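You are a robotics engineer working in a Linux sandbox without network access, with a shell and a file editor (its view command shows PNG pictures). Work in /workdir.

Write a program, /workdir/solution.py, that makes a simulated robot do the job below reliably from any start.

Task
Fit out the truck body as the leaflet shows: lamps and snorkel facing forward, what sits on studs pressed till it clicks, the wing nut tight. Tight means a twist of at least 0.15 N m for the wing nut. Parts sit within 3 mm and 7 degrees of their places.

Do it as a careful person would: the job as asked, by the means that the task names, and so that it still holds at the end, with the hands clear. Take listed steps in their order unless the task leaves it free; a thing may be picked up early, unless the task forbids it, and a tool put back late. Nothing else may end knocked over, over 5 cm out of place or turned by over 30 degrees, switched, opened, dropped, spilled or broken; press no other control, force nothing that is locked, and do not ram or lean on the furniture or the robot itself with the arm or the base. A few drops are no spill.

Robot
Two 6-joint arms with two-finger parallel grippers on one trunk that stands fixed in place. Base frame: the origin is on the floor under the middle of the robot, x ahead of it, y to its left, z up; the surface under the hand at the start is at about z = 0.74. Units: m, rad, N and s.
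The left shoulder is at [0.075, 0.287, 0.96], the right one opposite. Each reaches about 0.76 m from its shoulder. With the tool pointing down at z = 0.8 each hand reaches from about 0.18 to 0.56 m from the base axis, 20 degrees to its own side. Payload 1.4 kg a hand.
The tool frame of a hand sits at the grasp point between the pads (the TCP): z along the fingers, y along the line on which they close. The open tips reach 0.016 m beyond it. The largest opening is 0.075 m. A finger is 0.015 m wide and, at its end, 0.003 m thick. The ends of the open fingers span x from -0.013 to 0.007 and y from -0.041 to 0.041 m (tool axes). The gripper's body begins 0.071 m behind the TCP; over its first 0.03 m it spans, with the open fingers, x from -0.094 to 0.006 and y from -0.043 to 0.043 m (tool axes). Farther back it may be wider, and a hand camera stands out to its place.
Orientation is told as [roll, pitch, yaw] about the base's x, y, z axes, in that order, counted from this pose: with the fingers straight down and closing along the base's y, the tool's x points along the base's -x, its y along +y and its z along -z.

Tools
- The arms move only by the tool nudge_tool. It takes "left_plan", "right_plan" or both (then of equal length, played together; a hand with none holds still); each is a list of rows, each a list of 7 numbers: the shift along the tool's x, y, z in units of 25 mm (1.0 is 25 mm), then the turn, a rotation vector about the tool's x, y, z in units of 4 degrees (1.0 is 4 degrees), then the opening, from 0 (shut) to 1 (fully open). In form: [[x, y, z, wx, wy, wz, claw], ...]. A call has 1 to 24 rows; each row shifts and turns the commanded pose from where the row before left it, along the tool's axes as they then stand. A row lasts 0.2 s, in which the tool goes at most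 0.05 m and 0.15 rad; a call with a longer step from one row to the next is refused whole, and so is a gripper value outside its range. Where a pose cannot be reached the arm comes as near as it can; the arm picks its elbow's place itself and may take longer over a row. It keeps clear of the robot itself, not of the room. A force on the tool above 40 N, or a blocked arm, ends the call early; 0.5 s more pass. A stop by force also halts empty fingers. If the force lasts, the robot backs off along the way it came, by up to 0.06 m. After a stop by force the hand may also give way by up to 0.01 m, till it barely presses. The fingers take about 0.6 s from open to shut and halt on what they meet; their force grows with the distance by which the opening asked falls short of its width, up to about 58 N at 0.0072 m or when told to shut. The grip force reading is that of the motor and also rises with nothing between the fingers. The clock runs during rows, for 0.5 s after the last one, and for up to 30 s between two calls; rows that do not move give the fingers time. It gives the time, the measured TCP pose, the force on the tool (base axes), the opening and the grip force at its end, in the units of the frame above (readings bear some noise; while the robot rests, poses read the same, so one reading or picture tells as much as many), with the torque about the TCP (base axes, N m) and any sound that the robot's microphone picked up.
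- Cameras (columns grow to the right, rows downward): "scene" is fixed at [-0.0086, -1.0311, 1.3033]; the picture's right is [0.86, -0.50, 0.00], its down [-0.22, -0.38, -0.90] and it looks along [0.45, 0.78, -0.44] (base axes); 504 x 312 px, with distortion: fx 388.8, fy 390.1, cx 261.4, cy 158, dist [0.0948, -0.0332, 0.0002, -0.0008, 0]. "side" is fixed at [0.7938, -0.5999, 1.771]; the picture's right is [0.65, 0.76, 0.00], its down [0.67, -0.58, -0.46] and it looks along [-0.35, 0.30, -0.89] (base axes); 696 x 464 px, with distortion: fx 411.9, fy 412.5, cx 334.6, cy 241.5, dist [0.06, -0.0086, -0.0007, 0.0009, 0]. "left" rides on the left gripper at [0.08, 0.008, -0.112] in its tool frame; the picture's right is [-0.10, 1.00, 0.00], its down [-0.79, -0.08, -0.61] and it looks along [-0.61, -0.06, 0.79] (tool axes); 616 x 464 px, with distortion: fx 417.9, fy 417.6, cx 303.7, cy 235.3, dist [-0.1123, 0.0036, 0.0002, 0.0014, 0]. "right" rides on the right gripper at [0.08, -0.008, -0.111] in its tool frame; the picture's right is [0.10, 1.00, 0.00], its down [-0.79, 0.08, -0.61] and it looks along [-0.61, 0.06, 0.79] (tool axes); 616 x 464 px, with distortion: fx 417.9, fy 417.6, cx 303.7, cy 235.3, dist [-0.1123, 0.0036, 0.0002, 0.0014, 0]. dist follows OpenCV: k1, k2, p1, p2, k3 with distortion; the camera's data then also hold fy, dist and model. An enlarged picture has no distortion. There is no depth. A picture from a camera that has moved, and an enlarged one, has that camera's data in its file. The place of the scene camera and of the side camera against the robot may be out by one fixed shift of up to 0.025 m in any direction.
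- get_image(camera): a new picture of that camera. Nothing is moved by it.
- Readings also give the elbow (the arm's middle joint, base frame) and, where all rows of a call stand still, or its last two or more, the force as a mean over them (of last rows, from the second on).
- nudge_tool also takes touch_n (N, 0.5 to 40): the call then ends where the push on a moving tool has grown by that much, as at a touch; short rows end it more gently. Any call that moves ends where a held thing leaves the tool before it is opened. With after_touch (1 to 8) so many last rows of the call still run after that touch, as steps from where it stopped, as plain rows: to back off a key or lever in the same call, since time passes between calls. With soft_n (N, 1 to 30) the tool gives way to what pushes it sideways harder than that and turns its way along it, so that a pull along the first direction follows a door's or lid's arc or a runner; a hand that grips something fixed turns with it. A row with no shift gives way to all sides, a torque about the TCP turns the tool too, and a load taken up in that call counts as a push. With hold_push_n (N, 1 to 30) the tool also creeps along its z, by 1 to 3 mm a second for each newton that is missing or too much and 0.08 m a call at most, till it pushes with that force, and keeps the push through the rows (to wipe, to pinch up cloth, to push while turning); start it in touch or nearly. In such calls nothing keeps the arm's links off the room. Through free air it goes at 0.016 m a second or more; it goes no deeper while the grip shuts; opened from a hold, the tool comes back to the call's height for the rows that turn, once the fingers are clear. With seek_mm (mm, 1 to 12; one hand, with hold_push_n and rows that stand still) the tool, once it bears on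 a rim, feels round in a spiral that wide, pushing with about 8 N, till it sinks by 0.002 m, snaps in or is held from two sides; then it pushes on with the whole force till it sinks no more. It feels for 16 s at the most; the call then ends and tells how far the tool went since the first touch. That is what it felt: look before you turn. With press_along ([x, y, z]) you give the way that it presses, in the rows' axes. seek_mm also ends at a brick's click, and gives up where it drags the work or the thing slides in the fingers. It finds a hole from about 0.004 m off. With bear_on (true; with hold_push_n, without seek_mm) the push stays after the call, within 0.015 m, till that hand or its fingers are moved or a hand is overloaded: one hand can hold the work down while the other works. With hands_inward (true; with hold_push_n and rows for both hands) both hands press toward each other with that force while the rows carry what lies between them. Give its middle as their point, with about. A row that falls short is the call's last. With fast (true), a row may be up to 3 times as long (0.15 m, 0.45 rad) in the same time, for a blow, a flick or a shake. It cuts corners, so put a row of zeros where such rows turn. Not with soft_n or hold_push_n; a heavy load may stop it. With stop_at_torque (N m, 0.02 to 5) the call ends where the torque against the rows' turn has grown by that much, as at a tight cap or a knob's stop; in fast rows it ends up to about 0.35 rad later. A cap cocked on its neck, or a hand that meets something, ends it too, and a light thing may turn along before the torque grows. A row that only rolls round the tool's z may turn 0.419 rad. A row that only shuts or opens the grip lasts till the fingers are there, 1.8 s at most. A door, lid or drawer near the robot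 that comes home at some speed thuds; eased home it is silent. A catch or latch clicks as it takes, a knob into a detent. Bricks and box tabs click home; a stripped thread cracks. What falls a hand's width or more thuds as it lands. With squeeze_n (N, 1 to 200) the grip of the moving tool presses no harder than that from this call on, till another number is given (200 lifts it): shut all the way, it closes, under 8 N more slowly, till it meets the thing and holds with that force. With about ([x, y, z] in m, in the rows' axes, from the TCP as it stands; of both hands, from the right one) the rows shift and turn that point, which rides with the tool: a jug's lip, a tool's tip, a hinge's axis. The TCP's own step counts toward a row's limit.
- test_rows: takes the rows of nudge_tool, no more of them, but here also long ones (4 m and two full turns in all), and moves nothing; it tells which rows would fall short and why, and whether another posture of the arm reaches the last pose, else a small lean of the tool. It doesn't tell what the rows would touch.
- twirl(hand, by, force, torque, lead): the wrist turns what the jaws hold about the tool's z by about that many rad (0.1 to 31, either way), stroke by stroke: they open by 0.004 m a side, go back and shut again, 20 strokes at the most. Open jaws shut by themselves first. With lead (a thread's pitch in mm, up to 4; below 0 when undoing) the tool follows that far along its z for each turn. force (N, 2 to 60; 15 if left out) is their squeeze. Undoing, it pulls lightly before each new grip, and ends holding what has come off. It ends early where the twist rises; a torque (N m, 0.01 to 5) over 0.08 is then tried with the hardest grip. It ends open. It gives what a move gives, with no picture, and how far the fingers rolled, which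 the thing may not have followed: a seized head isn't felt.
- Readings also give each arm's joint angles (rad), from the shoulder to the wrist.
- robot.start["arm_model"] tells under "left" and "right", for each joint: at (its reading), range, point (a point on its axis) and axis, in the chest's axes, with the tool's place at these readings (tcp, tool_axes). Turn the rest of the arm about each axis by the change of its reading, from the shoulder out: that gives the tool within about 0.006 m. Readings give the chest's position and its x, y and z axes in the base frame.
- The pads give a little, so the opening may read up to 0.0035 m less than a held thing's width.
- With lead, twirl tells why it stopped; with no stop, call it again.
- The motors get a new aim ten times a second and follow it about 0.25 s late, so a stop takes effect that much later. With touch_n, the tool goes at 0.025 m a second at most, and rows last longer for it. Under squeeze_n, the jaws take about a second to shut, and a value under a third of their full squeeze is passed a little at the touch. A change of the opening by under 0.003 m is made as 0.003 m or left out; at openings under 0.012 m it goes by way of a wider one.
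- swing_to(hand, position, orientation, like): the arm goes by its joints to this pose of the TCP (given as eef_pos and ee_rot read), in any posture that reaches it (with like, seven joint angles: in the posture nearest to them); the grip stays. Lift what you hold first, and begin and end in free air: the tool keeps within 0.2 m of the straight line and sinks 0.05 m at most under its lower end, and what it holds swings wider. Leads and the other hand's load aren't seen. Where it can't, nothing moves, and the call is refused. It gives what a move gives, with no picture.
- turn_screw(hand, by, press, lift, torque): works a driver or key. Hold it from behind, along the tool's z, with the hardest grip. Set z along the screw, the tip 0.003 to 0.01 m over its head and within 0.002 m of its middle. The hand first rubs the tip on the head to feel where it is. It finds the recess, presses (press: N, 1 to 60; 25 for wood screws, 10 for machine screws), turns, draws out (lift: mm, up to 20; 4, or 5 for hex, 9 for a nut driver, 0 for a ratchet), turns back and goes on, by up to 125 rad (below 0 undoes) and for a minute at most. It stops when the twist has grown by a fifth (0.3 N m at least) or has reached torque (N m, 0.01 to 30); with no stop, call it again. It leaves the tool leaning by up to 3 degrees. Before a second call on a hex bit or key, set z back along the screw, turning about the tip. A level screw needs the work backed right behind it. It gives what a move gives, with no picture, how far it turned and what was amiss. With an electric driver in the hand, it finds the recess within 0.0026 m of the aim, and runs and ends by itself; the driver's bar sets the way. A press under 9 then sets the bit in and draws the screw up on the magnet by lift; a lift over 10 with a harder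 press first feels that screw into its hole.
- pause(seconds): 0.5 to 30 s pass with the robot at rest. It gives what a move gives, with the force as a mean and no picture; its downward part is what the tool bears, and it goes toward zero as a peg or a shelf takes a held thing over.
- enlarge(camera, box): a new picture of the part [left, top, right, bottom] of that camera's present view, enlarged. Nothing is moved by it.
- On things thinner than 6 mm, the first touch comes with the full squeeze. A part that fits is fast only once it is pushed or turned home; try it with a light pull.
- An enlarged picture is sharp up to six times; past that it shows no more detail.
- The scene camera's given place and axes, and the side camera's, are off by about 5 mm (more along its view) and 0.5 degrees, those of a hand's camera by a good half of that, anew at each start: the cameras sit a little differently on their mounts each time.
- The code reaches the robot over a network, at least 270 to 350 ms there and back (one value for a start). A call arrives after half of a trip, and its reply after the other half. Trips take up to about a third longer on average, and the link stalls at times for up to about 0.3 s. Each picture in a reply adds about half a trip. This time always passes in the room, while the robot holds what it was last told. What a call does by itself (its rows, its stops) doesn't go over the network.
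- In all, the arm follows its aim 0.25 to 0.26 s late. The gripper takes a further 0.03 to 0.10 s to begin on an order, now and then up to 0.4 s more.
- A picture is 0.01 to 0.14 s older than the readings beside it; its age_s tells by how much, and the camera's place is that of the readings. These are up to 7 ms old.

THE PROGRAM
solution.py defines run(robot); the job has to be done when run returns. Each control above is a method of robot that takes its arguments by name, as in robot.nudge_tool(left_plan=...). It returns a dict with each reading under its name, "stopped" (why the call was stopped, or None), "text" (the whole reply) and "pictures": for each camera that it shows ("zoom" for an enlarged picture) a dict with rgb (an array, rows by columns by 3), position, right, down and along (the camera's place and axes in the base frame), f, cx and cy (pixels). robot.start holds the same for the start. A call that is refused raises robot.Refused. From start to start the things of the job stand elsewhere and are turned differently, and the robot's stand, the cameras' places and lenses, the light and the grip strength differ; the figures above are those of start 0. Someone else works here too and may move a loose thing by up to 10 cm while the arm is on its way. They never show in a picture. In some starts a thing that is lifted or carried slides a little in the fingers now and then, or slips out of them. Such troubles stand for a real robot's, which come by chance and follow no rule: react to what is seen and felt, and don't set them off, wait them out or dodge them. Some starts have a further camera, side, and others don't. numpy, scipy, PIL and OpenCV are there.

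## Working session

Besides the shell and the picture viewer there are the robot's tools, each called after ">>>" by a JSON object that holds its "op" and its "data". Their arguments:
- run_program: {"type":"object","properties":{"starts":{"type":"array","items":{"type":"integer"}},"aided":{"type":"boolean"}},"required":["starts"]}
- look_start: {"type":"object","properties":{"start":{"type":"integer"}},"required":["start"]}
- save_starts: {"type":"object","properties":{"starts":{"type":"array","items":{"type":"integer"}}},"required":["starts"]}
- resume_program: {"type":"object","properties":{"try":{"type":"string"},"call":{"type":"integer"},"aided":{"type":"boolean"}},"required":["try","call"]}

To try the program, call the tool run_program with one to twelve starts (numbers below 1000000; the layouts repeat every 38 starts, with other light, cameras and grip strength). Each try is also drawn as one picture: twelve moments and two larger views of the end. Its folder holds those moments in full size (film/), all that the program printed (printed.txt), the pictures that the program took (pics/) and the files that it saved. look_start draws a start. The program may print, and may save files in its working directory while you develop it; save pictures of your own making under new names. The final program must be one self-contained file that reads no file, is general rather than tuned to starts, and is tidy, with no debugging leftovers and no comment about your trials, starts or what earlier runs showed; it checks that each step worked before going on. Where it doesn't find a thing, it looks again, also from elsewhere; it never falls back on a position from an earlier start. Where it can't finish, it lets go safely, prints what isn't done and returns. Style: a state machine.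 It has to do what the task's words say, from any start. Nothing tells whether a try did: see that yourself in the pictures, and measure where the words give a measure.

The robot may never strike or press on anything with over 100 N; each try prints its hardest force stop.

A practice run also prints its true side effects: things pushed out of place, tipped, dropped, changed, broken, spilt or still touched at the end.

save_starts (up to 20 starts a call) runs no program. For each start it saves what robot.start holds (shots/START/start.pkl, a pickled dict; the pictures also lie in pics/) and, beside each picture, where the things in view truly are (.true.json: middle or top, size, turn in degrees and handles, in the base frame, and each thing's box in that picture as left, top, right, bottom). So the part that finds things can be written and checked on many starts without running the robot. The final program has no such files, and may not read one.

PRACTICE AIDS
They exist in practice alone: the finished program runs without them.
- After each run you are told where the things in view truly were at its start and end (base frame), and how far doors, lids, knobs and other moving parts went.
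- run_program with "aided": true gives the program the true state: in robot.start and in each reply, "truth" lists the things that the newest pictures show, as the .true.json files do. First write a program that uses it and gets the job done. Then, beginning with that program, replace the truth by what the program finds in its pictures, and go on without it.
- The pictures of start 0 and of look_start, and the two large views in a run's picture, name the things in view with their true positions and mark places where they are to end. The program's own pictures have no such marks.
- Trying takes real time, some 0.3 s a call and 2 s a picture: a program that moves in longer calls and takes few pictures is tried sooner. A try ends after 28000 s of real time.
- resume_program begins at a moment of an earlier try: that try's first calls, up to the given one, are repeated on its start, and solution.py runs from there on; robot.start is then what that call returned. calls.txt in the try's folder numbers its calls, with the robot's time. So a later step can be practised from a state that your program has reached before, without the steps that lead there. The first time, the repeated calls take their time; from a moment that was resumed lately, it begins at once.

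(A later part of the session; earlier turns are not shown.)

```bash
cd /workdir; cat src/h_survey.py
```

```text
# ---------------------------------------------------------------- finding things

# paints by which things are noticed: the kinds that show each, how high it lies (mm), and its least and most area (mm2)
SIGNS = {
    'orange': (('board',), 19, 700, 4500), 'green': (('case',), 20, 500, 4500), 'blue': (('water can',), 25, 160, 2600),
    'teal': (('cooler',), 15, 80, 2600), 'yellow': (('lamp',), 14, 55, 420), 'brass': (('nut',), 7, 40, 750),
    'red': (('fuel can', 'winch', 'extinguisher'), 20, 40, 2600), 'white': (('tyre', 'cooler'), 33, 550, 2600),
    'black': (('rack', 'tyre', 'snorkel'), 12, 320, 30000), 'steel': (('bull bar',), 20, 800, 16000),
    'wood': (('pallet',), 8, 2000, 7000),
}
WORKSPACE = np.array([(0.14, -0.85), (0.86, 0.75)])
NEEDED = collections.Counter([name for name, _, _ in JOB] + ['truck', 'pallet'])
CELLS = np.mgrid[0.18:0.8:0.05, -0.75:0.6:0.05, TABLE_Z + 0.01:1:1].reshape(3, -1).T
PALLET_Z = TABLE_Z + 12 * MM
FINGERS_BAND = 0.27  # how far down a hand camera's rays may point before the hand crowds its picture


def coverage(view, scene, index):
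    """How much the pixels that a shape of a scene would cover speak for it: their mean, and their area."""
    shape, place = scene[index]
    corners = view.pixels(carry(place, shape.corners))
    low, high = corners.min(0).clip(0, view.size - 1), corners.max(0).clip(0, view.size - 1)
    pixels = low + (high - low) * (np.indices((36, 36)).reshape(2, -1).T + 0.5) / 36
    _, which, _, paint, _ = cast(scene, view.rays(pixels))
    own = which == index
    if not own.any():
        return 0.0, 0.0
    tones = tone(view.colours(pixels[own]))
    odds = (likeness(tones, paint[own]) + 0.03) / np.maximum(likeness(tones, 0), 0.1)
    return np.log(odds).mean(), own.mean() * (high - low).prod() * (carry(place, shape.middle)[2] / view.focus[0]) ** 2


def rate(view, scene, index, spread):
    """Fits a shape of a scene to a view: how much speaks for it in all, the match, and how much its paints do."""
    match = Match(view, scene, index, spread, search(view, scene, index, spread)[0])
    likely, area = coverage(view, [*scene[:index], (scene[index][0], match.place), *scene[index + 1:]], index)
    return likely * area + 0.01 * (match.quality - 0.35) * match.length, match, likely


def closeness(points, spots, reach):
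    return np.exp(-0.5 * (cdist(points[:, :2], np.reshape(spots, (-1, 3))[:, :2]) / reach) ** 2).sum(1)


def glints(view):
    """Where sharp streaks without colour lie, as polished tubes make them, filled in."""
    streaks = cv2.GaussianBlur(sum(view.sharpness), (0, 0), 2) > 1.0
    return cv2.dilate(streaks.astype(np.uint8), np.ones((7, 7), np.uint8)) > 0


class Surveyor:
    """Takes pictures and brings the world up to date with them."""

    def __init__(self, driver):
        self.driver, self.world, self.random = driver, driver.world, driver.random
        self.hints = []  # kinds and places that are worth another look

    def read(self, view, things, strict=None):
        """Looks for known things in a view, the biggest first, and tells which are there. One of them may have to show well."""
        eye = inv(view.camera.pose @ view.offset)
        sizes = {}
        for thing in things:
            middle = carry(eye, thing.middle)
            size = thing.solid.radius / max(middle[2], 0.02)
            if middle[2] > -thing.solid.radius and view.holds(view.pixels(middle), -1.5 * size * view.focus[0]):
                sizes[thing] = size
        return {thing: self.world.see(view, thing, 0.58 if thing is strict else 0.45) for thing in sorted(sizes, key=sizes.get, reverse=True)}

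    def look(self, camera, things, around=None, radius=0.0, strict=None):
        view = self.driver.picture(camera, around, radius)
        if view is None:
            return {}
        if camera.parent is not None and around is None:
            self.world.see_fingers(view)
        if camera.parent is not None and (around is None or radius > 0.06):
            self.world.see_grid(view)
        seen = self.read(view, things, strict)
        snap(self.world, view, things)  # dev
        return seen

    def has_shifted(self, truck, suspect):
        """Has the fixed cameras confirm the truck's pose. If they do not, or if it is suspect anyway, they find it anew."""
        def shown():
            views = [self.driver.picture(camera, truck.middle, truck.solid.radius) for camera in self.world.cameras.values() if camera.parent is None]
            [snap(self.world, view, [truck]) for view in views]  # dev
            return any([view and self.world.see(view, truck, 0.35) for view in views])
        if not suspect and shown():
            return False
        self.world.doubt(truck, lying_spread(truck.solid, truck.pose, 20, 5, 0.01))
        if not shown():
            raise Astray(truck)
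        return True

    def check_facing(self, camera, thing):
        """Weighs what a camera shows of which way round a thing is that looks much the same from behind."""
        view, index = self.driver.picture(camera, thing.middle, 1.5 * thing.solid.radius), self.world.things.index(thing)
        if view is not None:
            scene, spread = self.world.scene(camera.pose @ view.offset), self.world.spread_between(camera, thing) + spread_of(1, 3)
            ahead, about = (rate(view, [*scene[:index], (thing.solid, scene[index][1] @ turn), *scene[index + 1:]], index, spread)[0] for turn in spins(2))
            thing.faith += (ahead - about) / max(ahead, about, 500 * MM ** 2)
            log('   faces', thing.name, ahead * 1e3, about * 1e3, thing.faith, truly(thing))  # dev
        if thing.faith < -0.04:
            thing.faith = -thing.faith
            self.world.relabel(thing, spins(2)[1])
            raise Trouble(f'the {thing.name} faces the other way')

    def taken(self, view):
        """The pixels of a view that the hands, the robot's stand and known things account for; a missing board may lie on the pallet."""
        eye = view.camera.pose @ view.offset
        scene = self.world.scene(eye)
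        if view.taken[0] != len(scene):
            coarse = np.stack(np.meshgrid(np.arange(1.5, view.size[0], 4), np.arange(1.5, view.size[1], 4)), -1)
            _, which, _, paint, _ = cast(scene, view.rays(coarse.reshape(-1, 2)))
            hits = ((which >= 0) & ((paint != PAINT_INDEX['wood']) | ('board' not in self.missing()))).reshape(coarse.shape[:2]).astype(np.uint8)
            if view.camera.parent is not None:
                hits[view.rays(coarse)[..., 1] > FINGERS_BAND] = 1
            view.taken = len(scene), cv2.dilate(cv2.resize(hits, tuple(view.size), interpolation=cv2.INTER_NEAREST), np.ones((9, 9), np.uint8))
        return view.taken[1]

    def spots(self, view, paint, height, least, most):
        """Places where a paint shows and nothing known accounts for it."""
        eye = view.camera.pose @ view.offset
        mask = glints(view) if paint == 'steel' else view.like(PAINT_INDEX[paint]) > np.maximum(0.25, view.like(0))
        mask = mask.astype(np.uint8)
        if paint != 'steel':
            mask = cv2.morphologyEx(mask, cv2.MORPH_OPEN, np.ones((3, 3), np.uint8))
        mask &= 1 - self.taken(view)
        _, _, sizes, centres = cv2.connectedComponentsWithStats(cv2.morphologyEx(mask, cv2.MORPH_CLOSE, np.ones((5, 5), np.uint8)))
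        level = inv(eye) @ shift(Z * (TABLE_Z + height * MM))
        rays = view.rays(centres[1:])
        points = on_plane(level, rays) + Z * (TABLE_Z + height * MM)
        areas = sizes[1:, 4] * rays[:, 2] ** 3 * (norm(points - eye[:3, 3], axis=1) / view.focus[0] / MM) ** 2
        good = (areas > least) & (areas < most) & (points[:, :2] > WORKSPACE[0]).all(1) & (points[:, :2] < WORKSPACE[1]).all(1)
        return points[good][np.argsort(-areas[good])]

    def identify(self, view, names, spot, height=TABLE_Z):
        """The likeliest of some kinds near a spot, with its pose; None if the likeness is too poor to be sure."""
        eye = view.camera.pose @ view.offset
        keep_case('identify', self.world, view, names=names, spot=spot, height=height)  # dev
        scene, trials, best = self.world.scene(eye) + [None], [], None
        blur = self.world.spread_between(None, view.camera)
        for name in names:
            kind = KINDS[name]
            step = (15 if kind.solid.radius > 0.04 else 22.5) * DEG
            fallen = any(thing.name == name for thing in self.world.lost) and name != 'truck'
            for rest, yaw in [(rest, yaw) for rest in (kind.lies if fallen else kind.rests)
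                              for yaw in np.arange(0, 2 * np.pi / (kind.folds if abs(rest[2, 2]) > 0.9 else 1) - 1e-6, step)]:
                middle = carry(resting(kind.solid, rest, spot, height), kind.solid.middle)
                along_ray = spot + (spot - eye[:3, 3]) * (middle[2] - spot[2]) / (spot[2] - eye[2, 3])
                place = resting(kind.solid, rot_z(yaw) @ rest, along_ray, height)
                scene[-1] = (kind.solid, inv(eye) @ place)
                spread = lying_spread(kind.solid, place, 3 + (0.3 if name == 'bull bar' else 0.17) * kind.solid.radius / MM, 8, kind.wobble)
                guess, score = search(view, scene, len(scene) - 1, spread, effort=0.4)
                trials.append((score, name, guess))
        trials.sort(key=lambda trial: -trial[0])
        for name in names:
            kind = KINDS[name]
            for _, _, guess in [trial for trial in trials if trial[1] == name][:6]:
                scene[-1] = (kind.solid, guess)
                change = adjoint(inv(view.offset @ guess))
                spread = lying_spread(kind.solid, eye @ guess, 4, 6, kind.wobble) + change @ blur @ change.T
                worth, match, likely = rate(view, scene, len(scene) - 1, spread)
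                if match.length > 1.5 * kind.solid.radius and (best is None or worth > best[0]):
                    best = worth, name, eye @ match.place, match.quality, likely
        if best is None:
            return None
        _, name, place, quality, likely = best
        solid = KINDS[name].solid
        points = carry(inv(eye) @ place, solid.balls[:, :3])
        shown = (view.holds(view.pixels(points)) & (cast(scene[:-1], unit(points))[0] > norm(points, axis=1))).mean()
        room = clearance(placed(place, solid.balls), [(thing.solid, thing.pose) for thing in self.world.things] + [STAND], 0)
        log('  identify', view.camera.name, names, spot, name, 'q', quality, 'l', likely, 'shown', shown, 'room', room / MM, carry(place, solid.middle))  # dev
        _LOG['identify'] = name, place, quality, likely, shown, room  # dev
        if name == 'truck':
            return (name, place) if likely > 0 and quality > 0.42 and shown > 0.3 else None
        if likely > 0 and room > -0.003 and quality > 0.58:
            if shown > {'rack': 0.7, 'snorkel': 0.9}.get(name, 0.5) and quality > 0.58 + 0.05 * (room < 0.008) + 0.4 * max(0.75 - shown, 0):
                return name, place
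            self.hints.append((name, carry(place, solid.middle)))

    def enter(self, view, name, place, height=TABLE_Z):
        """Adds a thing that a view shows to the world."""
        thing = self.world.admit(name, place)
        thing.faith = 0
        self.world.lay(thing, view.camera, height, 10 if name in ('truck', 'leaflet') else 3)
        if name != 'leaflet':
            self.world.see(view, thing, 0.3)
        return thing

    def find_truck(self, view):
        for spot in self.spots(view, 'tan', 85, 12000, 200000)[:2]:
            found = self.identify(view, ('truck',), spot)
            if found:
                return self.enter(view, *found)

    def find_leaflet(self, view):
        """The leaflet stands behind the truck; it is known by its dense print on white."""
        light = view.tones[..., 0]
        busy = cv2.blur(np.abs(light - cv2.blur(light, (3, 3))), (7, 7)) > 0.012
        paper = cv2.dilate(((light > PAINT_TONES[0, 0] + 0.1) & (np.abs(view.tones[..., 1:]).max(-1) < 0.05)).astype(np.uint8), np.ones((7, 7)))
        printed = (busy * paper).astype(np.float32)
        across, up = np.mgrid[-1.2:1.21:0.1, -0.14:1.15:0.08].reshape(2, -1)
        points, inside = MM * np.c_[149 * up, 212 * across, 260 * up], (np.abs(across) < 1.01) & (up > 0) & (up < 1)
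        eye, random = view.camera.pose @ view.offset, np.random.default_rng(0)
        open_to_view = 1 - self.taken(view).astype(np.float32)
        trials, scale = np.c_[self.world.named('truck')[0].middle[None, :2] + (0.22, 0), 0], np.array([0.08, 0.12, 0.12])
        for _ in range(7):
            trials = (trials[:, None] + scale * random.normal(size=(len(trials), 1500 // len(trials), 3))).reshape(-1, 3)
            places = poses(turns(2, trials[:, 2]), np.c_[trials[:, :2], np.full(len(trials), TABLE_Z)])
            pixels = view.pixels(placed(inv(eye) @ places, np.c_[points, 0 * up])[..., :3]).astype(np.float32)
            votes = cv2.remap((printed - 0.45) * open_to_view, pixels, None, cv2.INTER_NEAREST)
            scores = votes @ np.where(inside, 1, -0.6) / inside.sum() - 0.1 * trials[:, 2] ** 2
            trials, scale = trials[np.argsort(-scores)[:15]], 0.6 * scale
        log('  leaflet', trials[0], scores.max())  # dev
        if scores.max() > 0.15:
            self.enter(view, 'leaflet', places[scores.argmax()])

    def missing(self):
        return [name for name, count in NEEDED.items() if len(self.world.named(name)) < count]

    def discover(self, view):
        """Looks closely at each spot in a view that may be a missing thing."""
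        if 'truck' in self.missing() and not self.find_truck(view):
            return
        fallen = [thing.name for thing in self.world.lost if thing.name in ('lamp', 'winch')]
        for paint, (names, *limits) in [*SIGNS.items(), ('black', (fallen, 10, 150, 1200))]:
            tried = []
            while set(names) & set(self.missing()) and len(tried) < 5:
                spots = [spot for spot in self.spots(view, paint, *limits) if all(norm(spot - old) > 0.012 for old in tried)]
                if not spots:
                    break
                tried.append(spots[0])
                wanted = [name for name in names if name in self.missing()]
                close = self.driver.picture(view.camera, spots[0], 0.015 + 1.3 * max(KINDS[name].solid.radius for name in wanted))
                on_pallet = paint == 'orange' and all(norm(pallet.middle - spots[0]) < 0.045 for pallet in self.world.named('pallet'))
                height = PALLET_Z if on_pallet else TABLE_Z
                found = self.identify(close, names, spots[0], height)
                if found and found[0] in wanted:
                    self.enter(close, *found, height)
                snap(self.world, close)  # dev
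        boards = self.world.named('board')
        if 'pallet' in self.missing() and len(boards) == 2:
            self.enter(view, 'pallet', pose(boards[0].pose[:3, :3], np.r_[(boards[0].middle + boards[1].middle)[:2] / 2, TABLE_Z]))

    def sights(self, arm, postures, points):
        """For each posture, how well the hand's camera would show each of some points, 0 to 1."""
        camera = self.world.cameras[arm.hand]
        eyes = arm.tool(postures) @ camera.local
        local = (points - eyes[:, None, :3, 3]) @ eyes[:, :3, :3]
        pixels, distance = camera.pixels(local), norm(local, axis=-1)
        shown = (local[..., 2] > 0.05) & ((pixels > 45) & (pixels < camera.size - 45)).all(-1) & (unit(local)[..., 1] < FINGERS_BAND - 0.05)
        hand = [(PALM, inv(camera.local))] + [(shape, inv(camera.local) @ shift(side * Y * (arm.width / 2 - 0.004))) for shape, side in zip(FINGERS, SIDES)]
        shown[shown] = (cast(hand, unit(local[shown]))[1] < 0) & (cast(hand, unit(local[shown]) + 0.07 * Y)[1] < 0)
        rows, columns = np.nonzero(shown)
        rising = unit(eyes[rows, :3, 3] - points[columns])
        ray = points[columns, None] + rising[:, None] * np.arange(0.012, 0.25, 0.025)[:, None]
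        big = [(thing.solid, thing.pose) for thing in self.world.things if thing.name in ('truck', 'leaflet')] + self.world.obstacles()[-1:]
        shown[rows, columns] = (clearance(np.concatenate([ray, 0 * ray[..., :1]], -1), big, 0, 0.005) > 0.004) & (rising[:, 2] > 0.5)
        return shown * np.clip(0.45 / distance, 0, 1)

    def vantage(self, arm, points, weights):
        """A posture high over the table from which the hand's camera shows the most of some points, and how well it does."""
        swivel, out, height, lean, roll = self.random.uniform((-1.3, 0.12, 0.96, -0.6, -2), (1.3, 0.55, 1.12, 0.5, 2), (400, 5)).T
        spots = SHOULDERS[arm.hand] * (1, 1, 0) + np.c_[out * np.cos(swivel), out * np.sin(swivel), height]
        postures, margins = arm.posture(poses(turns(2, swivel) @ turns(1, lean) @ DOWN @ turns(2, roll), spots))
        postures = postures[(margins > 0.08) & (np.abs(spots[:, 1]) < 0.7) & (spots[:, 1] * SHOULDERS[arm.hand][1] > -0.02)]
        postures = postures[self.driver.room(arm, postures, hand_balls(OPEN), self.world.obstacles(arm), False) > 0.039]
        sights = self.sights(arm, postures, points)
        best = (sights @ weights / (3 + norm(postures - arm.q, axis=1))).argmax()
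        return postures[best], sights[best]

    def scan(self, points, weights, most):
        """Takes the hands' cameras round to show some points till nothing is missing."""
        for _ in range(most):
            hints, self.hints = [spot for name, spot in self.hints if name in self.missing()], []
            weights = weights + 4 * closeness(points, hints, 0.04).clip(None, 1)
            if not self.missing() or weights.max() < 0.1:
                return
            options = [(arm, *self.vantage(arm, points, weights)) for arm in self.world.arms.values() if arm.held is None]
            arm, posture, sight = max(options, key=lambda option: option[2] @ weights)
            log('scan', arm.hand, posture, sight @ weights, weights.sum(), self.missing())  # dev
            weights = weights * (1 - 0.85 * sight)
            try:
                self.driver.travel(arm, posture)
            except Trouble as trouble:
                log('  trouble', trouble)  # dev
                continue
            self.take_in(self.driver.picture(self.world.cameras[arm.hand]))
            if 'truck' in self.missing() or not self.world.named('leaflet'):
                self.overview()

    def take_in(self, view):
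        self.world.see_fingers(view)
        self.world.see_grid(view)
        self.read(view, self.world.things)
        self.discover(view)
        snap(self.world, view)  # dev

    def overview(self):
        """Looks for the truck and the leaflet with the fixed cameras."""
        for camera in self.world.cameras.values():
            if camera.parent is None:
                view = self.driver.picture(camera)
                if self.world.named('truck'):
                    self.world.see(view, self.world.named('truck')[0])
                if (self.world.named('truck') or self.find_truck(view)) and not self.world.named('leaflet'):
                    self.find_leaflet(view)
                snap(self.world, view)  # dev

    def search(self):
        """Looks for what is missing, first of all round the places where things were lost."""
        if 'truck' in self.missing():
            self.overview()
        self.scan(CELLS, 0.15 + 3 * closeness(CELLS, [thing.middle for thing in self.world.lost], 0.08), 12)

    def survey(self):
        self.overview()
        for hand in HANDS:
            self.take_in(self.driver.picture(self.world.cameras[hand]))
        self.scan(CELLS, np.exp(-0.5 * (((CELLS[:, :2] - (0.3, -0.1)) / (0.27, 0.5)) ** 2).sum(1)), 24)
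```

```bash
cd /workdir; cat dev/g.sh; ls runs/056_start54 | head; dev/g.sh 056_start54 'TROUBLE|LEFT|ENTERED|FIT' 200 | tail -40
```

```text
#!/bin/bash
# g.sh run [pattern]: the main events of a run
grep -nE "${2:-TROUBLE|PLAN|TAKE|FIT|ENTERED|LEFT|POKE|PUT|!!|keep|press|Error}" /workdir/runs/$1*/log.txt | sed 's/^.*log.txt://; s/; the commanded.*//' | cut -c1-${3:-175}
c001_identify.z
c002_identify.z
c003_identify.z
c004_identify.z
c005_identify.z
c006_identify.z
c007_identify.z
c008_identify.z
c009_identify.z
c010_identify.z
1178:1692.2 LEFT board True True [0.15 0.25 1.50 -0.71 -0.28 -0.26] TRUE [4.3, -2.1, -1.2] c [0.471, -0.23, 0.905] yaw 84.0 tilt 0 z [0.901, 0.909]
1250:1807.8 FIT board right lean 7.51 q [0.44 0.34 1.70 1.14 1.68 -1.06]
1286:1847.2 ENTERED board 0
1291:1853.3 LEFT board True True [0.16 0.12 0.03 -1.10 0.24 -0.26] TRUE [4.6, -2.2, -0.3] c [0.378, -0.221, 0.905] yaw 84.0 tilt 0 z [0.901, 0.909]
1317:1888.0 FIT case right lean 0.64 q [0.32 0.44 1.48 1.21 1.57 -1.19]
1352:1926.4 ENTERED case 0
1356:1932.3 LEFT case True True [0.08 0.36 0.01 0.93 0.35 -0.15] TRUE [5.3, -2.1, -0.5] c [0.425, -0.225, 0.915] yaw 84.0 tilt 0 z [0.901, 0.929]
1509:2201.9 FIT snorkel right lean 0.61 q [-0.28 0.12 2.20 0.80 1.57 1.35]
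1532:2240.6 ENTERED snorkel 0
1536:2246.6 LEFT snorkel True True [0.41 -0.09 1.32 0.02 -0.37 0.61] TRUE [3.9, -2.1, 0.6] c [0.333, -0.332, 0.864] yaw -95.0 tilt 0 z [0.828, 0.899]
1644:2445.0 FIT winch right lean 14.98 q [-0.46 0.52 1.88 0.60 1.82 1.15]
1669:2489.7 ENTERED winch 0
1672:2495.4 LEFT winch True True [0.98 -0.87 1.12 -0.13 -0.81 0.37] TRUE [4.8, -0.8, 0.6] c [0.4, -0.469, 0.79] yaw -96.0 tilt 0 z [0.776, 0.803]
1785:2690.4 FIT bull bar right lean 20.83 q [-0.28 0.56 1.65 0.82 1.93 -0.24]
1813:2730.9 ENTERED bull bar 0
1818:2737.0 LEFT bull bar True True [-0.28 -0.03 -0.99 -0.65 1.35 0.48] TRUE [4.2, -0.7, 1.5] c [0.4, -0.469, 0.814] yaw 85.0 tilt 0 z [0.776, 0.852]
1842:2772.6 FIT water can right lean 1.51 q [0.74 0.75 1.33 1.05 1.57 -0.78]
1869:2810.3 ENTERED water can 0
1873:2816.3 LEFT water can True False [-1.33 0.25 2.91 0.68 -0.48 -0.11] TRUE [5.4, 0.3, -2.3] c [0.39, -0.053, 0.827] yaw -96.0 tilt 0 z [0.804, 0.85]
1874:2816.3 TROUBLE check the water can does not sit in its place
1906:2852.5 FIT water can right lean 7.57 q [0.62 0.63 1.50 0.86 1.63 0.64]
1934:2881.6 ENTERED water can 0
1938:2887.5 LEFT water can True False [-0.21 -0.43 0.33 -0.10 0.54 0.37] TRUE [5.0, -1.4, 0.3] c [0.39, -0.053, 0.827] yaw -94.0 tilt 0 z [0.804, 0.85]
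1967:2920.6 FIT fuel can left lean 6.54 q [-0.83 0.91 1.04 1.10 1.67 0.87]
1996:2967.1 ENTERED fuel can 0
2000:2973.2 LEFT fuel can True False [-1.43 0.14 2.39 0.02 0.22 0.17] TRUE [5.1, -2.5, -1.9] c [0.392, -0.031, 0.827] yaw 84.0 tilt 0 z [0.804, 0.85]
2070:3088.4 FIT cooler right lean 12.29 q [0.66 0.70 1.49 1.07 1.71 -0.85]
2103:3122.0 ENTERED cooler 0
2107:3128.1 LEFT cooler True True [0.19 -0.13 -0.53 -0.37 0.04 0.23] TRUE -
2132:3160.9 FIT extinguisher left lean 14.22 q [-0.87 0.94 1.00 0.94 1.65 0.32]
2169:3211.2 ENTERED extinguisher 0
2173:3217.2 LEFT extinguisher True False [-1.06 -0.19 1.40 -0.09 -0.71 0.81] TRUE [5.5, -2.8, -1.5] c [0.387, -0.082, 0.827] yaw -67.0 tilt 0 z [0.804, 0.851]
2204:3256.4 FIT tyre left lean 30.26 q [-0.77 0.95 1.03 0.62 1.49 -0.12]
2254:3289.5 TROUBLE fit the left arm does not get where it should
2296:3367.0 FIT tyre right lean 15.49 q [0.48 0.76 1.29 0.93 1.79 1.02]
2320:3394.8 ENTERED tyre 0
2325:3400.7 LEFT tyre True False [-0.53 -0.54 1.16 -0.05 0.61 -0.22] TRUE [5.2, -1.0, -0.9] c [0.476, -0.092, 0.821] yaw 16.0 tilt 0 z [0.804, 0.838]
2389:3497.1 FIT nut right lean 1.55 q [0.56 0.82 1.14 1.14 1.53 -1.47]
2432:3541.5 ENTERED nut 0
2436:3547.6 LEFT nut True False [0.63 1.55 6.93 0.66 -0.52 0.12] TRUE -
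```

```bash
cd /workdir; cat src/e_parts.py
```

```text
# ---------------------------------------------------------------- the parts: how each can be held, and where it belongs

@dataclasses.dataclass(eq=False)
class Pinch:
    """Where the fingers can close on a thing (mm, in its own axes)."""
    point: tuple
    axis: np.ndarray
    width: float
    depths: tuple   # how far the fingertips may reach past the point
    cost: float = 0.0
    arc: float = 180     # by how many degrees the hand may be turned about the axis
    skims: bool = False  # the fingertips have to slide on the table
    lopsided: bool = False  # it is hard to fit the thing by this hold


@dataclasses.dataclass(eq=False)
class Grasp:
    pinch: Pinch
    tool: np.ndarray
    cost: float = 0.0
    rough: bool = False  # the pads do not lie flat on the thing, which may turn between them

    @property
    def width(self):
        return self.pinch.width * MM


class Grasps(list):
    """Grasps with their poses, the spaces they need and their costs as arrays."""

    def __init__(self, grasps):
        super().__init__(grasps)
        self.tools = np.array([grasp.tool for grasp in self]).reshape(-1, 4, 4)
        self.costs, self.widths = np.array([grasp.cost for grasp in self]), np.array([grasp.width for grasp in self])

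    def sweeps(self):
        return sweeps(self.tools, self.widths + 6 * MM)

    def where(self, good):
        return Grasps(itertools.compress(self, good))


def spins(count):
    return poses(turns(2, np.arange(count) * 2 * np.pi / count), np.zeros(3))


UPRIGHT = np.eye(3)


@dataclasses.dataclass(eq=False)
class Kind:
    """What is known of a kind of thing beforehand. Lengths are in mm, in the thing's own axes."""
    pieces: object
    pinches: tuple = ()
    folds: int = 1            # it is the same again after this part of a turn about its z
    pegs: tuple = ((0, 0),)   # where studs, or the walls of a holder, first meet it
    entry: float = 6          # how high over its seat they do so
    crown: tuple = None       # where a fingertip can press it home, if it clicks
    push: float = 0           # and with how many newtons
    rests: tuple = (UPRIGHT,)  # how it usually lies on the table
    wobble: float = 0.3       # and by how many degrees it may lean from that
    topples: float = 0        # from how many degrees about its y it falls back upright when let go
    rolls: tuple = ()         # how it lies once it has rolled, if it does not stay on its side
    ends: tuple = ()          # more points at which it can be got hold of

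    def solid(self):
        return Solid(self.pieces())

    def feet(self, place):
        """Where its pegs are at a pose."""
        return carry(place, MM * np.array([(x, y, 0) for x, y in self.pegs]))

    def twins(self):
        return spins(self.folds)

    def lies(self):
        """Every way in which it can come to rest, also after a fall."""
        found, corners = [*self.rests, *self.rolls], self.solid.corners - self.solid.balls[:, :3].mean(0)
        ups = -ConvexHull(corners).equations[:, :3]
        tipped = turns(2, np.arange(8) * np.pi / 4) @ rot_x(10 * DEG) @ Z
        for up in ups[(ups @ corners.T).min(1).argsort()[::-1]]:
            lie = rot_of(unit(np.cross(up, Z) + 1e-9 * X) * np.arccos(np.clip(up[2], -1, 1)))
            steady = (tipped @ lie @ corners.T).min(1).max() < (corners @ up).min() + 0.1 * MM
            if steady and (self.twins[:, :3, :3] @ up @ np.array(found)[:, 2].T).max() < np.cos(25 * DEG):
                found.append(lie)
        return found

    @property
    def leavings(self):
        """The ways in which it may be put down."""
        tilts = [rot_y(share * self.topples * DEG) for share in (-1, -0.5, 0.5, 1) if self.topples]
        return [*self.rests, *tilts]

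    def grasps(self):
        """Every way to hold the thing that keeps the hand off the rest of it."""
        found = []
        for pinch in self.pinches:
            start = unit(np.cross(pinch.axis, X if abs(pinch.axis[0]) < 0.01 else Z if abs(pinch.axis[2]) < 0.01 else Y))
            for angle, side, depth in itertools.product(np.arange(-pinch.arc, pinch.arc, 7.5) * DEG, SIDES, pinch.depths):
                along, across = rot_of(pinch.axis * angle) @ start, side * pinch.axis
                tool = pose(np.c_[np.cross(across, along), across, along], MM * (pinch.point + along * (depth - 16)))
                found.append(Grasp(pinch, tool, pinch.cost + 1 - depth / max(pinch.depths)))
        return self.fitting(found)

    def fitting(self, grasps):
        grasps, itself = Grasps(grasps), [(self.solid, np.eye(4))]
        grasps = grasps.where(clearance(sweeps(grasps.tools, grasps.widths + 5 * MM, 0), itself, -1, MM) > 0.3 * MM)
        faces = grasps.tools[:, None] @ poses(np.eye(3), np.outer(grasps.widths / 2 + MM, SIDES)[..., None] * Y)
        return grasps.where(clearance(placed(faces, FINGER_FACE), itself, -1, MM).min(1) > 0.2 * MM)

    def rough_grasps(self, place, feasible, random):
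        """Ways to get hold of the thing at a pose from any side, among the tool poses that pass a test; if few do, also close to those."""
        ways = np.radians(list(itertools.product(range(0, 360, 15), (0, 12, -12, 24, -24), range(-56, 57, 8))))
        rotations = place[:3, :3].T @ turns(2, ways[:, 0]) @ turns(0, ways[:, 1]) @ turns(1, ways[:, 2]) @ DOWN
        points = np.unique(np.vstack([carry(twin, [pinch.point for pinch in self.pinches] + list(self.ends)) for twin in self.twins]).round(), axis=0)
        tools = np.array([poses(rotations, MM * (point + rotations[..., 2] * (depth - 16))) for point in points for depth in (6, 2)]).reshape(-1, 4, 4)
        tools = tools[feasible(place @ tools)]
        if 0 < len(tools) < 1000:
            others = displaced(random.choice(tools, 4000), random.normal(0, np.repeat((1.5 * MM, 5 * DEG), 3), (4000, 6)))
            tools = np.vstack([tools, others[feasible(place @ others)]])
        across = np.arange(-34, 35)
        pad = MM * np.float32([(x, y, z, 0) for y in across for x in (-5, 0, 5) for z in (6, 11, 15)])
        free = clearance(placed(tools, pad).reshape(-1, len(across), 9, 4), [(self.solid, np.eye(4))], -1, MM) > 0
        found = []
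        for tool, low, high in zip(tools, np.where(free & (across <= 0), across, -99).max(1), np.where(free & (across >= 0), across, 99).min(1)):
            if 4 < high - low < 64:
                point = carry(tool, MM * np.array([0, (low + high) / 2, 12]))
                pinch, slant = Pinch(point / MM, tool[:3, 1], high - low - 1, ()), abs(place[2, :3] @ tool[:3, 1])
                found.append(Grasp(pinch, tool @ shift(MM * Y * (low + high) / 2), 2 * slant + norm(point - self.solid.middle) / 0.05, True))
        return self.fitting(found)

    def pokes(self):
        """Ways to set the shut fingertips on its crown."""
        shut = Pinch(self.crown, Y, -6, ())
        leans = [rot_z(way) @ rot_y(tilt) @ rot_z(-way) for tilt in np.arange(0, 41, 10) * DEG for way in np.arange(8 if tilt else 1) * np.pi / 4]
        tools = (poses(np.array(leans), MM * np.array(self.crown))[:, None] @ spins(8) @ pose(DOWN, (0, 0, 0.016))).reshape(-1, 4, 4)
        return Grasps(Grasp(shut, shift(Z * ((self.crown[2] + 1.5) * MM - placed(tool, FINGER_BALLS)[:, 2].min())) @ tool) for tool in tools)


def can_kind(paint):
    pinches = Pinch((0, 0, 31), Y, 33.5, (8, 5)), Pinch((0, 0, 33), X, 15.4, (8, 5)), Pinch((0, 0, 20), Y, 33.5, (5, 2), 0.7)
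    return Kind(lambda: can(paint), pinches, 2, ((0, 17), (0, -17)), 14)


def round_pinches(point, axis, about, angles, width, depths, cost=0.0):
    """Pinches on something round, whose axes are turned about it by some degrees."""
    return [Pinch(point, rot_of(about * angle * DEG) @ axis, width, depths, cost + abs(angle) / 60) for angle in angles]


ROLL = 18 * DEG  # by which the nut rolls till a wing touches the table
KINDS = {
    'leaflet': Kind(leaflet, wobble=0.03), 'stand': Kind(stand), 'berth': Kind(lambda: [(slab(486, 194, 0, 150), 'tan', 'none')]),
    'truck': Kind(truck, [Pinch((x, side * 92.4, 80), Y, 5, (13, 10, 7), (-x - 100) / 50) for x in (-105, -125) for side in SIDES] +
                  [Pinch((-228.9, y, 80), X, 5, (13, 10), 4) for y in (-60, 0, 60)], wobble=0.03),
    'pallet': Kind(pallet, [Pinch((side * 16, 0, 9), X, 7, (3.5, 2)) for side in SIDES], 2),
    'rack': Kind(rack, [pinch for x in (-25, 0, 22) for side in SIDES for pinch in
                        round_pinches((x, side * 76.8, 29.3), Y, X, (0, 25, -25, 45, -45), 5.6, (12, 7), abs(x) / 40)],
                 pegs=((31.6, 48), (31.6, -48), (-52.7, 58), (-52.7, -58)), crown=(-10, 0, 11.3), push=24),
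    'lamp': Kind(lamp, round_pinches((2.5, 0, 18.6), Y, X, (0, 15, -15, 30, -30), 20, (7, 5, 3)) +
                 [Pinch((0, 0, 18.6), X, 14, (7, 4), 0.2), Pinch((2, 0, 14.3), Z, 28.6, (6, 3), 1)],
                 crown=(3, 0, 28.6), push=17, rests=(rot_y(-90 * DEG), UPRIGHT)),
    'board': Kind(board, [Pinch((0, 0, 5), Y, 28, (4, 3))], 2, ((29, 0), (-29, 0)), crown=(0, 0, 7.6), push=24, ends=((25, 0, 5), (43, 0, 4))),
    'case': Kind(case, [Pinch((0, 0, 21), Y, 36, (10, 6)), Pinch((0, 0, 21), X, 57, (10, 6))], 2, ((16, 0), (-16, 0)), crown=(0, 0, 28), push=24),
    'snorkel': Kind(snorkel, [Pinch((0, 0, z), rot_z(a * DEG) @ X, 11.4, (7, 4, 2), cost) for z, cost in ((22, 0), (42, 0.2)) for a in (0, 45, 90, 135)] +
                    [Pinch((0, 0, 63), Y, 10.4, (10, 6), 0.2)], crown=(2, 0, 70.2), push=24, rests=(rot_x(93 * DEG), rot_x(-93 * DEG), UPRIGHT), wobble=1, ends=((0, 0, 6),)),
    'winch': Kind(winch, [Pinch((0, 0, 18), Y, 46, (9, 5, 3)), Pinch((0, 0, 17), X, 19.7, (7, 5), 0.3), Pinch((0, 0, 13), Z, 26, (7, 4), 0.7)],
                  2, ((0, 14), (0, -14)), crown=(0, 0, 26), push=24, rests=(rot_y(93 * DEG), UPRIGHT), wobble=1, topples=18),
    'bull bar': Kind(bull_bar, round_pinches((0, 0, 72.1), X, Y, (20, -20), 8, (10, 6)) +
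                     [Pinch((0, 0, 72.1), X, 8, (10, 6), 1.3), Pinch((0, 0, 40.5), Z, 5, (5, 3), 0.5)] +
                     [Pinch((0, side * 62, z), Y, 8, (6, 4, 2), 1, lopsided=True) for side in SIDES for z in (19, 27, 48)],
                     2, ((0, 62), (0, -62)), crown=(0, 0, 76.1), push=24, rests=(rot_y(96 * DEG), UPRIGHT)),
    'water can': can_kind('blue'), 'fuel can': can_kind('red'),
    'cooler': Kind(cooler, [Pinch((0, 0, 28), Y, 50.5, (10, 6)), Pinch((0, 0, 28), X, 35, (10, 6))], 2, ((0, 14), (0, -14)), crown=(0, 0, 36.3), push=24),
    'extinguisher': Kind(extinguisher, [Pinch((0, 0, 28), Y, 13.6, (8, 5, 2))], 12, entry=14),
    'tyre': Kind(tyre, [Pinch((0, 0, 28), Y, 16, (6, 4))], 12, entry=42, ends=((35, 0, 27),)),
    'nut': Kind(wing_nut, [Pinch((0, 0, 13), Y, 31.6, (6, 4, 3, 1.5), 0.3), Pinch((0, 0, 6), X, 13.6, (3.5, 2))] +
                [Pinch((-3, 0, 13), rot_z(side * ROLL / 2) @ Y, 31.6, (4, 3, 2, 1), 0.7, 37.5, True) for side in SIDES],
                2, entry=9, rests=(rot_y(90 * DEG), UPRIGHT), wobble=5, topples=26, rolls=[rot_y(90 * DEG) @ rot_z(side * ROLL) for side in SIDES], ends=((0, 0, 6),)),
}

STAND = (KINDS['stand'].solid, np.eye(4))
Step = collections.namedtuple('Step', 'name base at')  # a kind, what it goes on, and where (mm)

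JOB = [Step('rack', 'truck', (-7.9, 0, 148.1)),
       *[Step('lamp', 'rack', (59.4, y, 11.3)) for y in (57, 19, -19, -57)],
       *[Step('board', 'rack', (-10.5, y, 11.3)) for y in (47, -47)],
       Step('case', 'rack', (-10.4, 0, 11.3)), Step('snorkel', 'truck', (96.4, -79.9, 85.8)),
       Step('winch', 'truck', (226.9, 0, 34.5)), Step('bull bar', 'truck', (226.9, 0, 34.5)),
       Step('water can', 'truck', (-186.3, -52, 62.3)), Step('fuel can', 'truck', (-208.3, -52, 62.3)),
       Step('cooler', 'truck', (-112.7, -50, 62.3)), Step('extinguisher', 'truck', (-157.4, -51.9, 62.3)),
       Step('tyre', 'truck', (-156.6, 38.1, 62.3)), Step('nut', 'truck', (-156.6, 38.1, 95.3))]


def seats_of(step):
    """The poses on its base at which a step's part is in its place."""
    return shift(np.multiply(step.at, MM)) @ (spins(12) if step.name == 'nut' else KINDS[step.name].twins)


def seats_on_truck(step):
    return (seats_of(JOB[0]) if step.base == 'rack' else np.eye(4)) @ seats_of(step)


def built(place, steps):
    """The solids and poses of a truck at a pose that has the parts of some steps on it."""
    return [(KINDS['truck'].solid, place)] + [(KINDS[step.name].solid, place @ seats_on_truck(step)[0]) for step in steps]
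```

```bash
cd /workdir; sed -n 1842,1940p runs/056_start54/log.txt | grep -v '   see\|   grid\|   finger' | cut -c1-210
```

```text
2772.6 FIT water can right lean 1.51 q [0.74 0.75 1.33 1.05 1.57 -0.78]
2791.5    -> v346_2791_right.jpg
2791.5    -> v347_2791_right.jpg
2791.5    -> v348_2791_right.jpg
2791.5   hover 15.92 [-2.47 1.63 56.08 0.53 -0.19 -0.17] [0.85 0.39 1.42 0.68 0.70 0.77]
2799.1    -> v349_2799_right.jpg
2799.1   hover 1.80 [-0.12 -2.27 18.44 -0.37 -0.32 -0.00] [0.69 0.31 1.23 0.50 0.51 0.55]
2802.1     trim 1.80 [0 2 0 0 -9 0] [-2 -0 -1 -0 -11 -1]
2802.1   settled 1 0.43
2802.1    -> v350_2802_right.jpg
2802.1   hover 0.40 [1.21 -1.04 18.39 0.02 -0.80 0.00] [0.58 0.26 1.03 0.42 0.42 0.46]
2805.7   landed [-0.67 0.73 7.42 0.90 0.07 -0.08] F [-0.30 0.10 2.10]
2805.7   sink 7.42
2810.3   sink 1.41
2810.3 ENTERED water can 0
2816.3    -> v351_2816_right.jpg
2816.3 LEFT water can True False [-1.33 0.25 2.91 0.68 -0.48 -0.11] TRUE [5.4, 0.3, -2.3] c [0.39, -0.053, 0.827] yaw -96.0 tilt 0 z [0.804, 0.85]
2816.3 TROUBLE check the water can does not sit in its place
2816.3 == keep 1070 11  wall 3629 cpu 361 span [-0.20 -0.84 0.34 0.43]
2816.3 BERTH [0.42 -0.24] [0.42 -0.24] []
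2816.3 PLAN water can direct 0.31 best 0.31 further 0.00 take 0.15 final 0.15 1
2816.3 TAKE water can right (0, 0, 33) [1 0 0] lean 6.85 q [0.61 0.64 1.49 0.89 1.63 0.67]
2827.9    -> v352_2827_right.jpg
2827.9    -> v353_2827_right.jpg
2833.8    -> v354_2833_right.jpg
2837.3     trim 3.15 [5 3 2 1 1 14] [3 0 14 1 1 15]
2839.2     trim 3.99 [0 -1 -5 -6 -5 -1] [-1 -1 -8 -5 -8 -4]
2839.2   settled 2 0.51
2842.1    -> v355_2842_right.jpg
2845.7     trim 2.01 [0 4 0 0 -3 -12] [-2 1 -0 -1 -5 -14]
2847.6     trim 1.82 [0 4 0 0 0 0] [-0 2 1 -0 2 -0]
2847.6   settled 2 1.03
2849.7   shut 14.90 of 15.40 59.10 [-0.86 -0.22 -0.78 0.02 -0.01 -0.38]
2852.5    -> v356_2852_right.jpg
2852.5   in hand [0.22 0.11 1.10 0.86 0.03 1.75] [0.37 0.66 0.75 0.77 0.66 0.68]
2852.5 FIT water can right lean 7.57 q [0.62 0.63 1.50 0.86 1.63 0.64]
2856.1    -> v357_2856_right.jpg
2856.1    -> v358_2856_right.jpg
2856.1   hover 13.24 [-1.40 -0.55 53.59 0.29 0.24 -0.12] [0.26 0.54 0.67 0.50 0.41 0.43]
2863.6    -> v359_2863_right.jpg
2863.6   hover 2.44 [1.48 -3.07 16.88 -0.23 -0.24 -0.16] [0.25 0.58 0.84 0.45 0.37 0.39]
2867.3     trim 2.44 [0 -3 3 4 -4 -2] [-1 -0 12 2 -5 -2]
2869.2     trim 1.73 [0 -6 -4 -1 -2 -0] [-1 -1 -0 -5 -1 -1]
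2869.2   settled 2 0.68
2869.2    -> v360_2869_right.jpg
2869.2   hover 0.75 [-0.30 -0.09 14.50 0.29 -0.19 0.03] [0.23 0.53 0.77 0.41 0.34 0.35]
2873.2   landed [-1.13 0.45 11.23 0.50 0.10 0.05] F [-2.70 -1.80 2.40]
2875.1    feel 1.90 1.01 drag 1.05 urge 14.00 sunk 0.09
2877.0    feel -2.09 1.62 drag 1.26 urge 16.42 sunk 4.90
2877.0   sink 6.33
2881.6   sink -1.29
2881.6 ENTERED water can 0
2887.5    -> v361_2887_right.jpg
2887.5 LEFT water can True False [-0.21 -0.43 0.33 -0.10 0.54 0.37] TRUE [5.0, -1.4, 0.3] c [0.39, -0.053, 0.827] yaw -94.0 tilt 0 z [0.804, 0.85]
2887.5 == keep 1103 12  wall 3681 cpu 367 span [-0.20 -0.84 0.35 0.43]
2887.5 PLAN fuel can direct 1.02 best 1.02 further 0.00 take 0.03 final 0.19 1
```

```bash
cd /workdir; dev/g.sh 056_start57 'TROUBLE|PLAN|TAKE|shut|faces|identify|PUT' 210 | awk -F: '$1>1000' | head -60
```

```text
1030:1418.2 PLAN board direct 2.40 best 2.40 further 0.00 take 1.33 final 0.69 1
1031:1418.2 TAKE board left (0, 0, 5) [0 1 0] lean 7.49 q [-0.76 0.33 2.37 0.32 1.68 0.66]
1057:1450.3   shut 26.90 of 28.00 50.30 [0.43 -1.07 -0.39 0.99 -0.06 -0.12]
1109:1494.9 PLAN board direct inf best inf further 0.00 take inf final 0.46 121
1110:1494.9 TROUBLE choose no hold on the board was found
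1113:1494.9 PLAN tow [3.52 3.42 0.42]
1114:1494.9 TAKE truck left (-105, -92.4, 80) [0 1 0] lean 7.50 q [0.29 0.21 2.29 0.67 1.72 -1.24]
1125:1539.0   shut 4.80 of 5.00 50.00 [-0.06 -1.03 1.03 0.05 -0.09 -0.22]
1156:1570.9 PLAN board direct inf best inf further 0.00 take inf final 0.53 121
1157:1570.9 PLAN rescue board 1.15 3.65
1158:1570.9 TAKE board left [-42.82 -1.93 5.57] [0.36 -0.91 -0.21] lean 19.91 q [-0.88 0.75 1.81 0.87 1.77 0.23]
1180:1616.2   shut 27.50 of 32.00 50.00 [-0.30 0.09 -0.92 0.57 -0.13 0.11]
1182:1618.7 PUT board [0.27 0.33 0.74] lean 19.97
1198:1647.2 PLAN board direct inf best inf further 0.00 take inf final 0.53 121
1199:1647.2 PLAN rescue board 0.17 0.77
1200:1647.2 TAKE board left [0.05 0.12 7.00] [-0.09 0.99 -0.06] lean 0.00 q [-0.10 0.28 2.55 0.30 1.61 1.47]
1219:1677.3   shut 26.90 of 29.00 50.00 [-0.22 -0.34 0.32 -0.23 -0.38 0.91]
1221:1679.8 PUT board [0.26 0.27 0.74] lean 3.25
1231:1706.9 PLAN board direct 1.35 best 1.35 further 0.00 take 0.57 final 0.53 1
1232:1706.9 TAKE board left (0, 0, 5) [0 1 0] lean 0.09 q [0.06 0.28 2.56 0.29 1.60 -1.09]
1251:1728.1   shut 26.90 of 28.00 50.20 [0.28 -0.24 0.20 0.38 1.08 0.13]
1323:1785.0 PLAN case direct 1.64 best 1.64 further 0.00 take 0.24 final 0.21 1
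1324:1785.0 TAKE case left (0, 0, 21) [0 1 0] lean 15.01 q [-1.05 1.01 1.27 1.11 1.61 0.01]
1342:1817.6   shut 34.00 of 36.00 50.30 [-0.33 0.59 -0.20 0.15 -0.04 -0.06]
1379:1864.7 PLAN snorkel direct inf best 7.73 further 3.61 take 0.28 final 0.14 211
1380:1864.7 TAKE snorkel right (0, 0, 42) [1 0 0] lean 39.97 q [-0.23 0.40 2.45 0.49 2.23 1.89]
1390:1876.2    faces snorkel 2.04 1.78 0.13 TRUE [8.7, 0.1, 0.6] c [0.257, -0.429, 0.748] yaw 166.0 tilt 93 z [0.737, 0.759]
1402:1899.9   shut 15.00 of 11.40 50.30 [0.25 -0.76 -0.61 0.76 0.20 0.43]
1403:1899.9 TROUBLE fetch the fingers missed the snorkel
1406:1905.8 PLAN snorkel direct inf best 5.52 further 1.73 take 0.68 final 0.14 211
1407:1905.8 TAKE snorkel right (0, 0, 22) [1 0 0] lean 48.54 q [-0.18 0.39 2.56 0.26 2.40 1.67]
1414:1915.8    faces snorkel 1.42 1.32 0.20 TRUE [9.2, -1.2, 0.2] c [0.258, -0.429, 0.748] yaw 164.0 tilt 93 z [0.737, 0.759]
1422:1930.7   shut 10.50 of 11.40 49.80 [-0.26 -0.58 -0.05 0.25 0.02 0.01]
1426:1933.1 PUT snorkel [0.31 -0.06 0.74] lean 43.06
1438:1958.2 PLAN snorkel direct 0.45 best 0.45 further 0.00 take 0.06 final 0.14 1
1439:1958.2 TAKE snorkel left (0, 0, 42) [0.00 1 0] lean 7.75 q [-1.00 0.78 1.49 0.83 1.74 1.41]
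1447:1983.5    faces snorkel 2.10 1.91 0.29 TRUE [7.9, 1.4, -0.1] c [0.311, -0.053, 0.775] yaw -138.0 tilt 0 z [0.74, 0.811]
1457:2002.2   shut 10.50 of 11.40 49.70 [-0.16 0.19 -0.63 0.07 -0.42 -0.60]
1501:2039.9 PLAN winch direct 4.78 best 4.78 further 0.00 take 0.23 final 1.92 211
1502:2039.9 TAKE winch right (0, 0, 18) [0 1 0] lean 48.45 q [0.29 0.83 1.76 -0.13 2.14 0.58]
1519:2071.7   shut 45.20 of 46.00 49.80 [0.06 0.29 0.38 -0.13 -0.58 0.06]
1554:2116.7 PLAN bull bar direct inf best 8.35 further 7.36 take 0.03 final 0.40 211
1555:2116.7 TAKE bull bar right (0, 0, 40.5) [0 0 1] lean 7.06 q [-0.87 0.69 1.82 0.67 1.46 -0.70]
1572:2147.7   shut 4.80 of 5.00 50.10 [0.43 -0.36 -0.57 0.26 -0.42 0.09]
1577:2150.2 PUT bull bar [0.32 -0.31 0.75] lean 5.55
1589:2172.2 PLAN bull bar direct 10.40 best 5.76 further 2.53 take 0.11 final 0.41 211
1590:2172.2 TAKE bull bar right (0, 62, 48) [0 1 0] lean 43.59 q [-0.66 0.36 2.56 -0.03 0.83 -1.29]
1620:2211.5   shut 7.50 of 8.00 49.80 [-1.57 0.46 -0.13 0.03 0.26 -0.35]
1625:2214.0 PUT bull bar [0.30 -0.20 0.74] lean 52.44
1639:2239.6 PLAN bull bar direct 1.03 best 1.03 further 0.00 take 0.03 final 0.37 1
1640:2239.6 TAKE bull bar right (0, 0, 72.1) [0.94 0 -0.34] lean 20.53 q [0.19 0.36 2.13 0.66 1.20 -0.14]
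1662:2266.4   shut 7.80 of 8.00 50.20 [-0.21 0.32 0.02 -0.50 0.25 0.21]
1709:2322.2 PLAN water can direct 0.13 best 0.13 further 0.00 take 0.07 final 0.06 1
1710:2322.2 TAKE water can left (0, 0, 31) [0 1 0] lean 0.06 q [0.73 0.79 1.54 0.80 1.60 -0.76]
1734:2358.4   shut 33.30 of 33.50 49.50 [1.59 -1.49 0.46 0.58 1.16 0.48]
1776:2417.0 PLAN fuel can direct 0.49 best 0.49 further 0.00 take 0.17 final 0.07 1
1777:2417.0 TAKE fuel can left (0, 0, 31) [0 1 0] lean 7.44 q [0.44 1.16 0.82 1.03 1.56 -0.24]
1800:2454.7 TROUBLE fetch the left arm does not get where it should
1803:2458.8 PLAN fuel can direct 1.96 best 1.96 further 0.00 take 0.17 final 0.07 1
1804:2458.8 TAKE fuel can left (0, 0, 31) [0 1 0] lean 7.92 q [0.44 1.15 0.84 1.01 1.56 -0.24]
```

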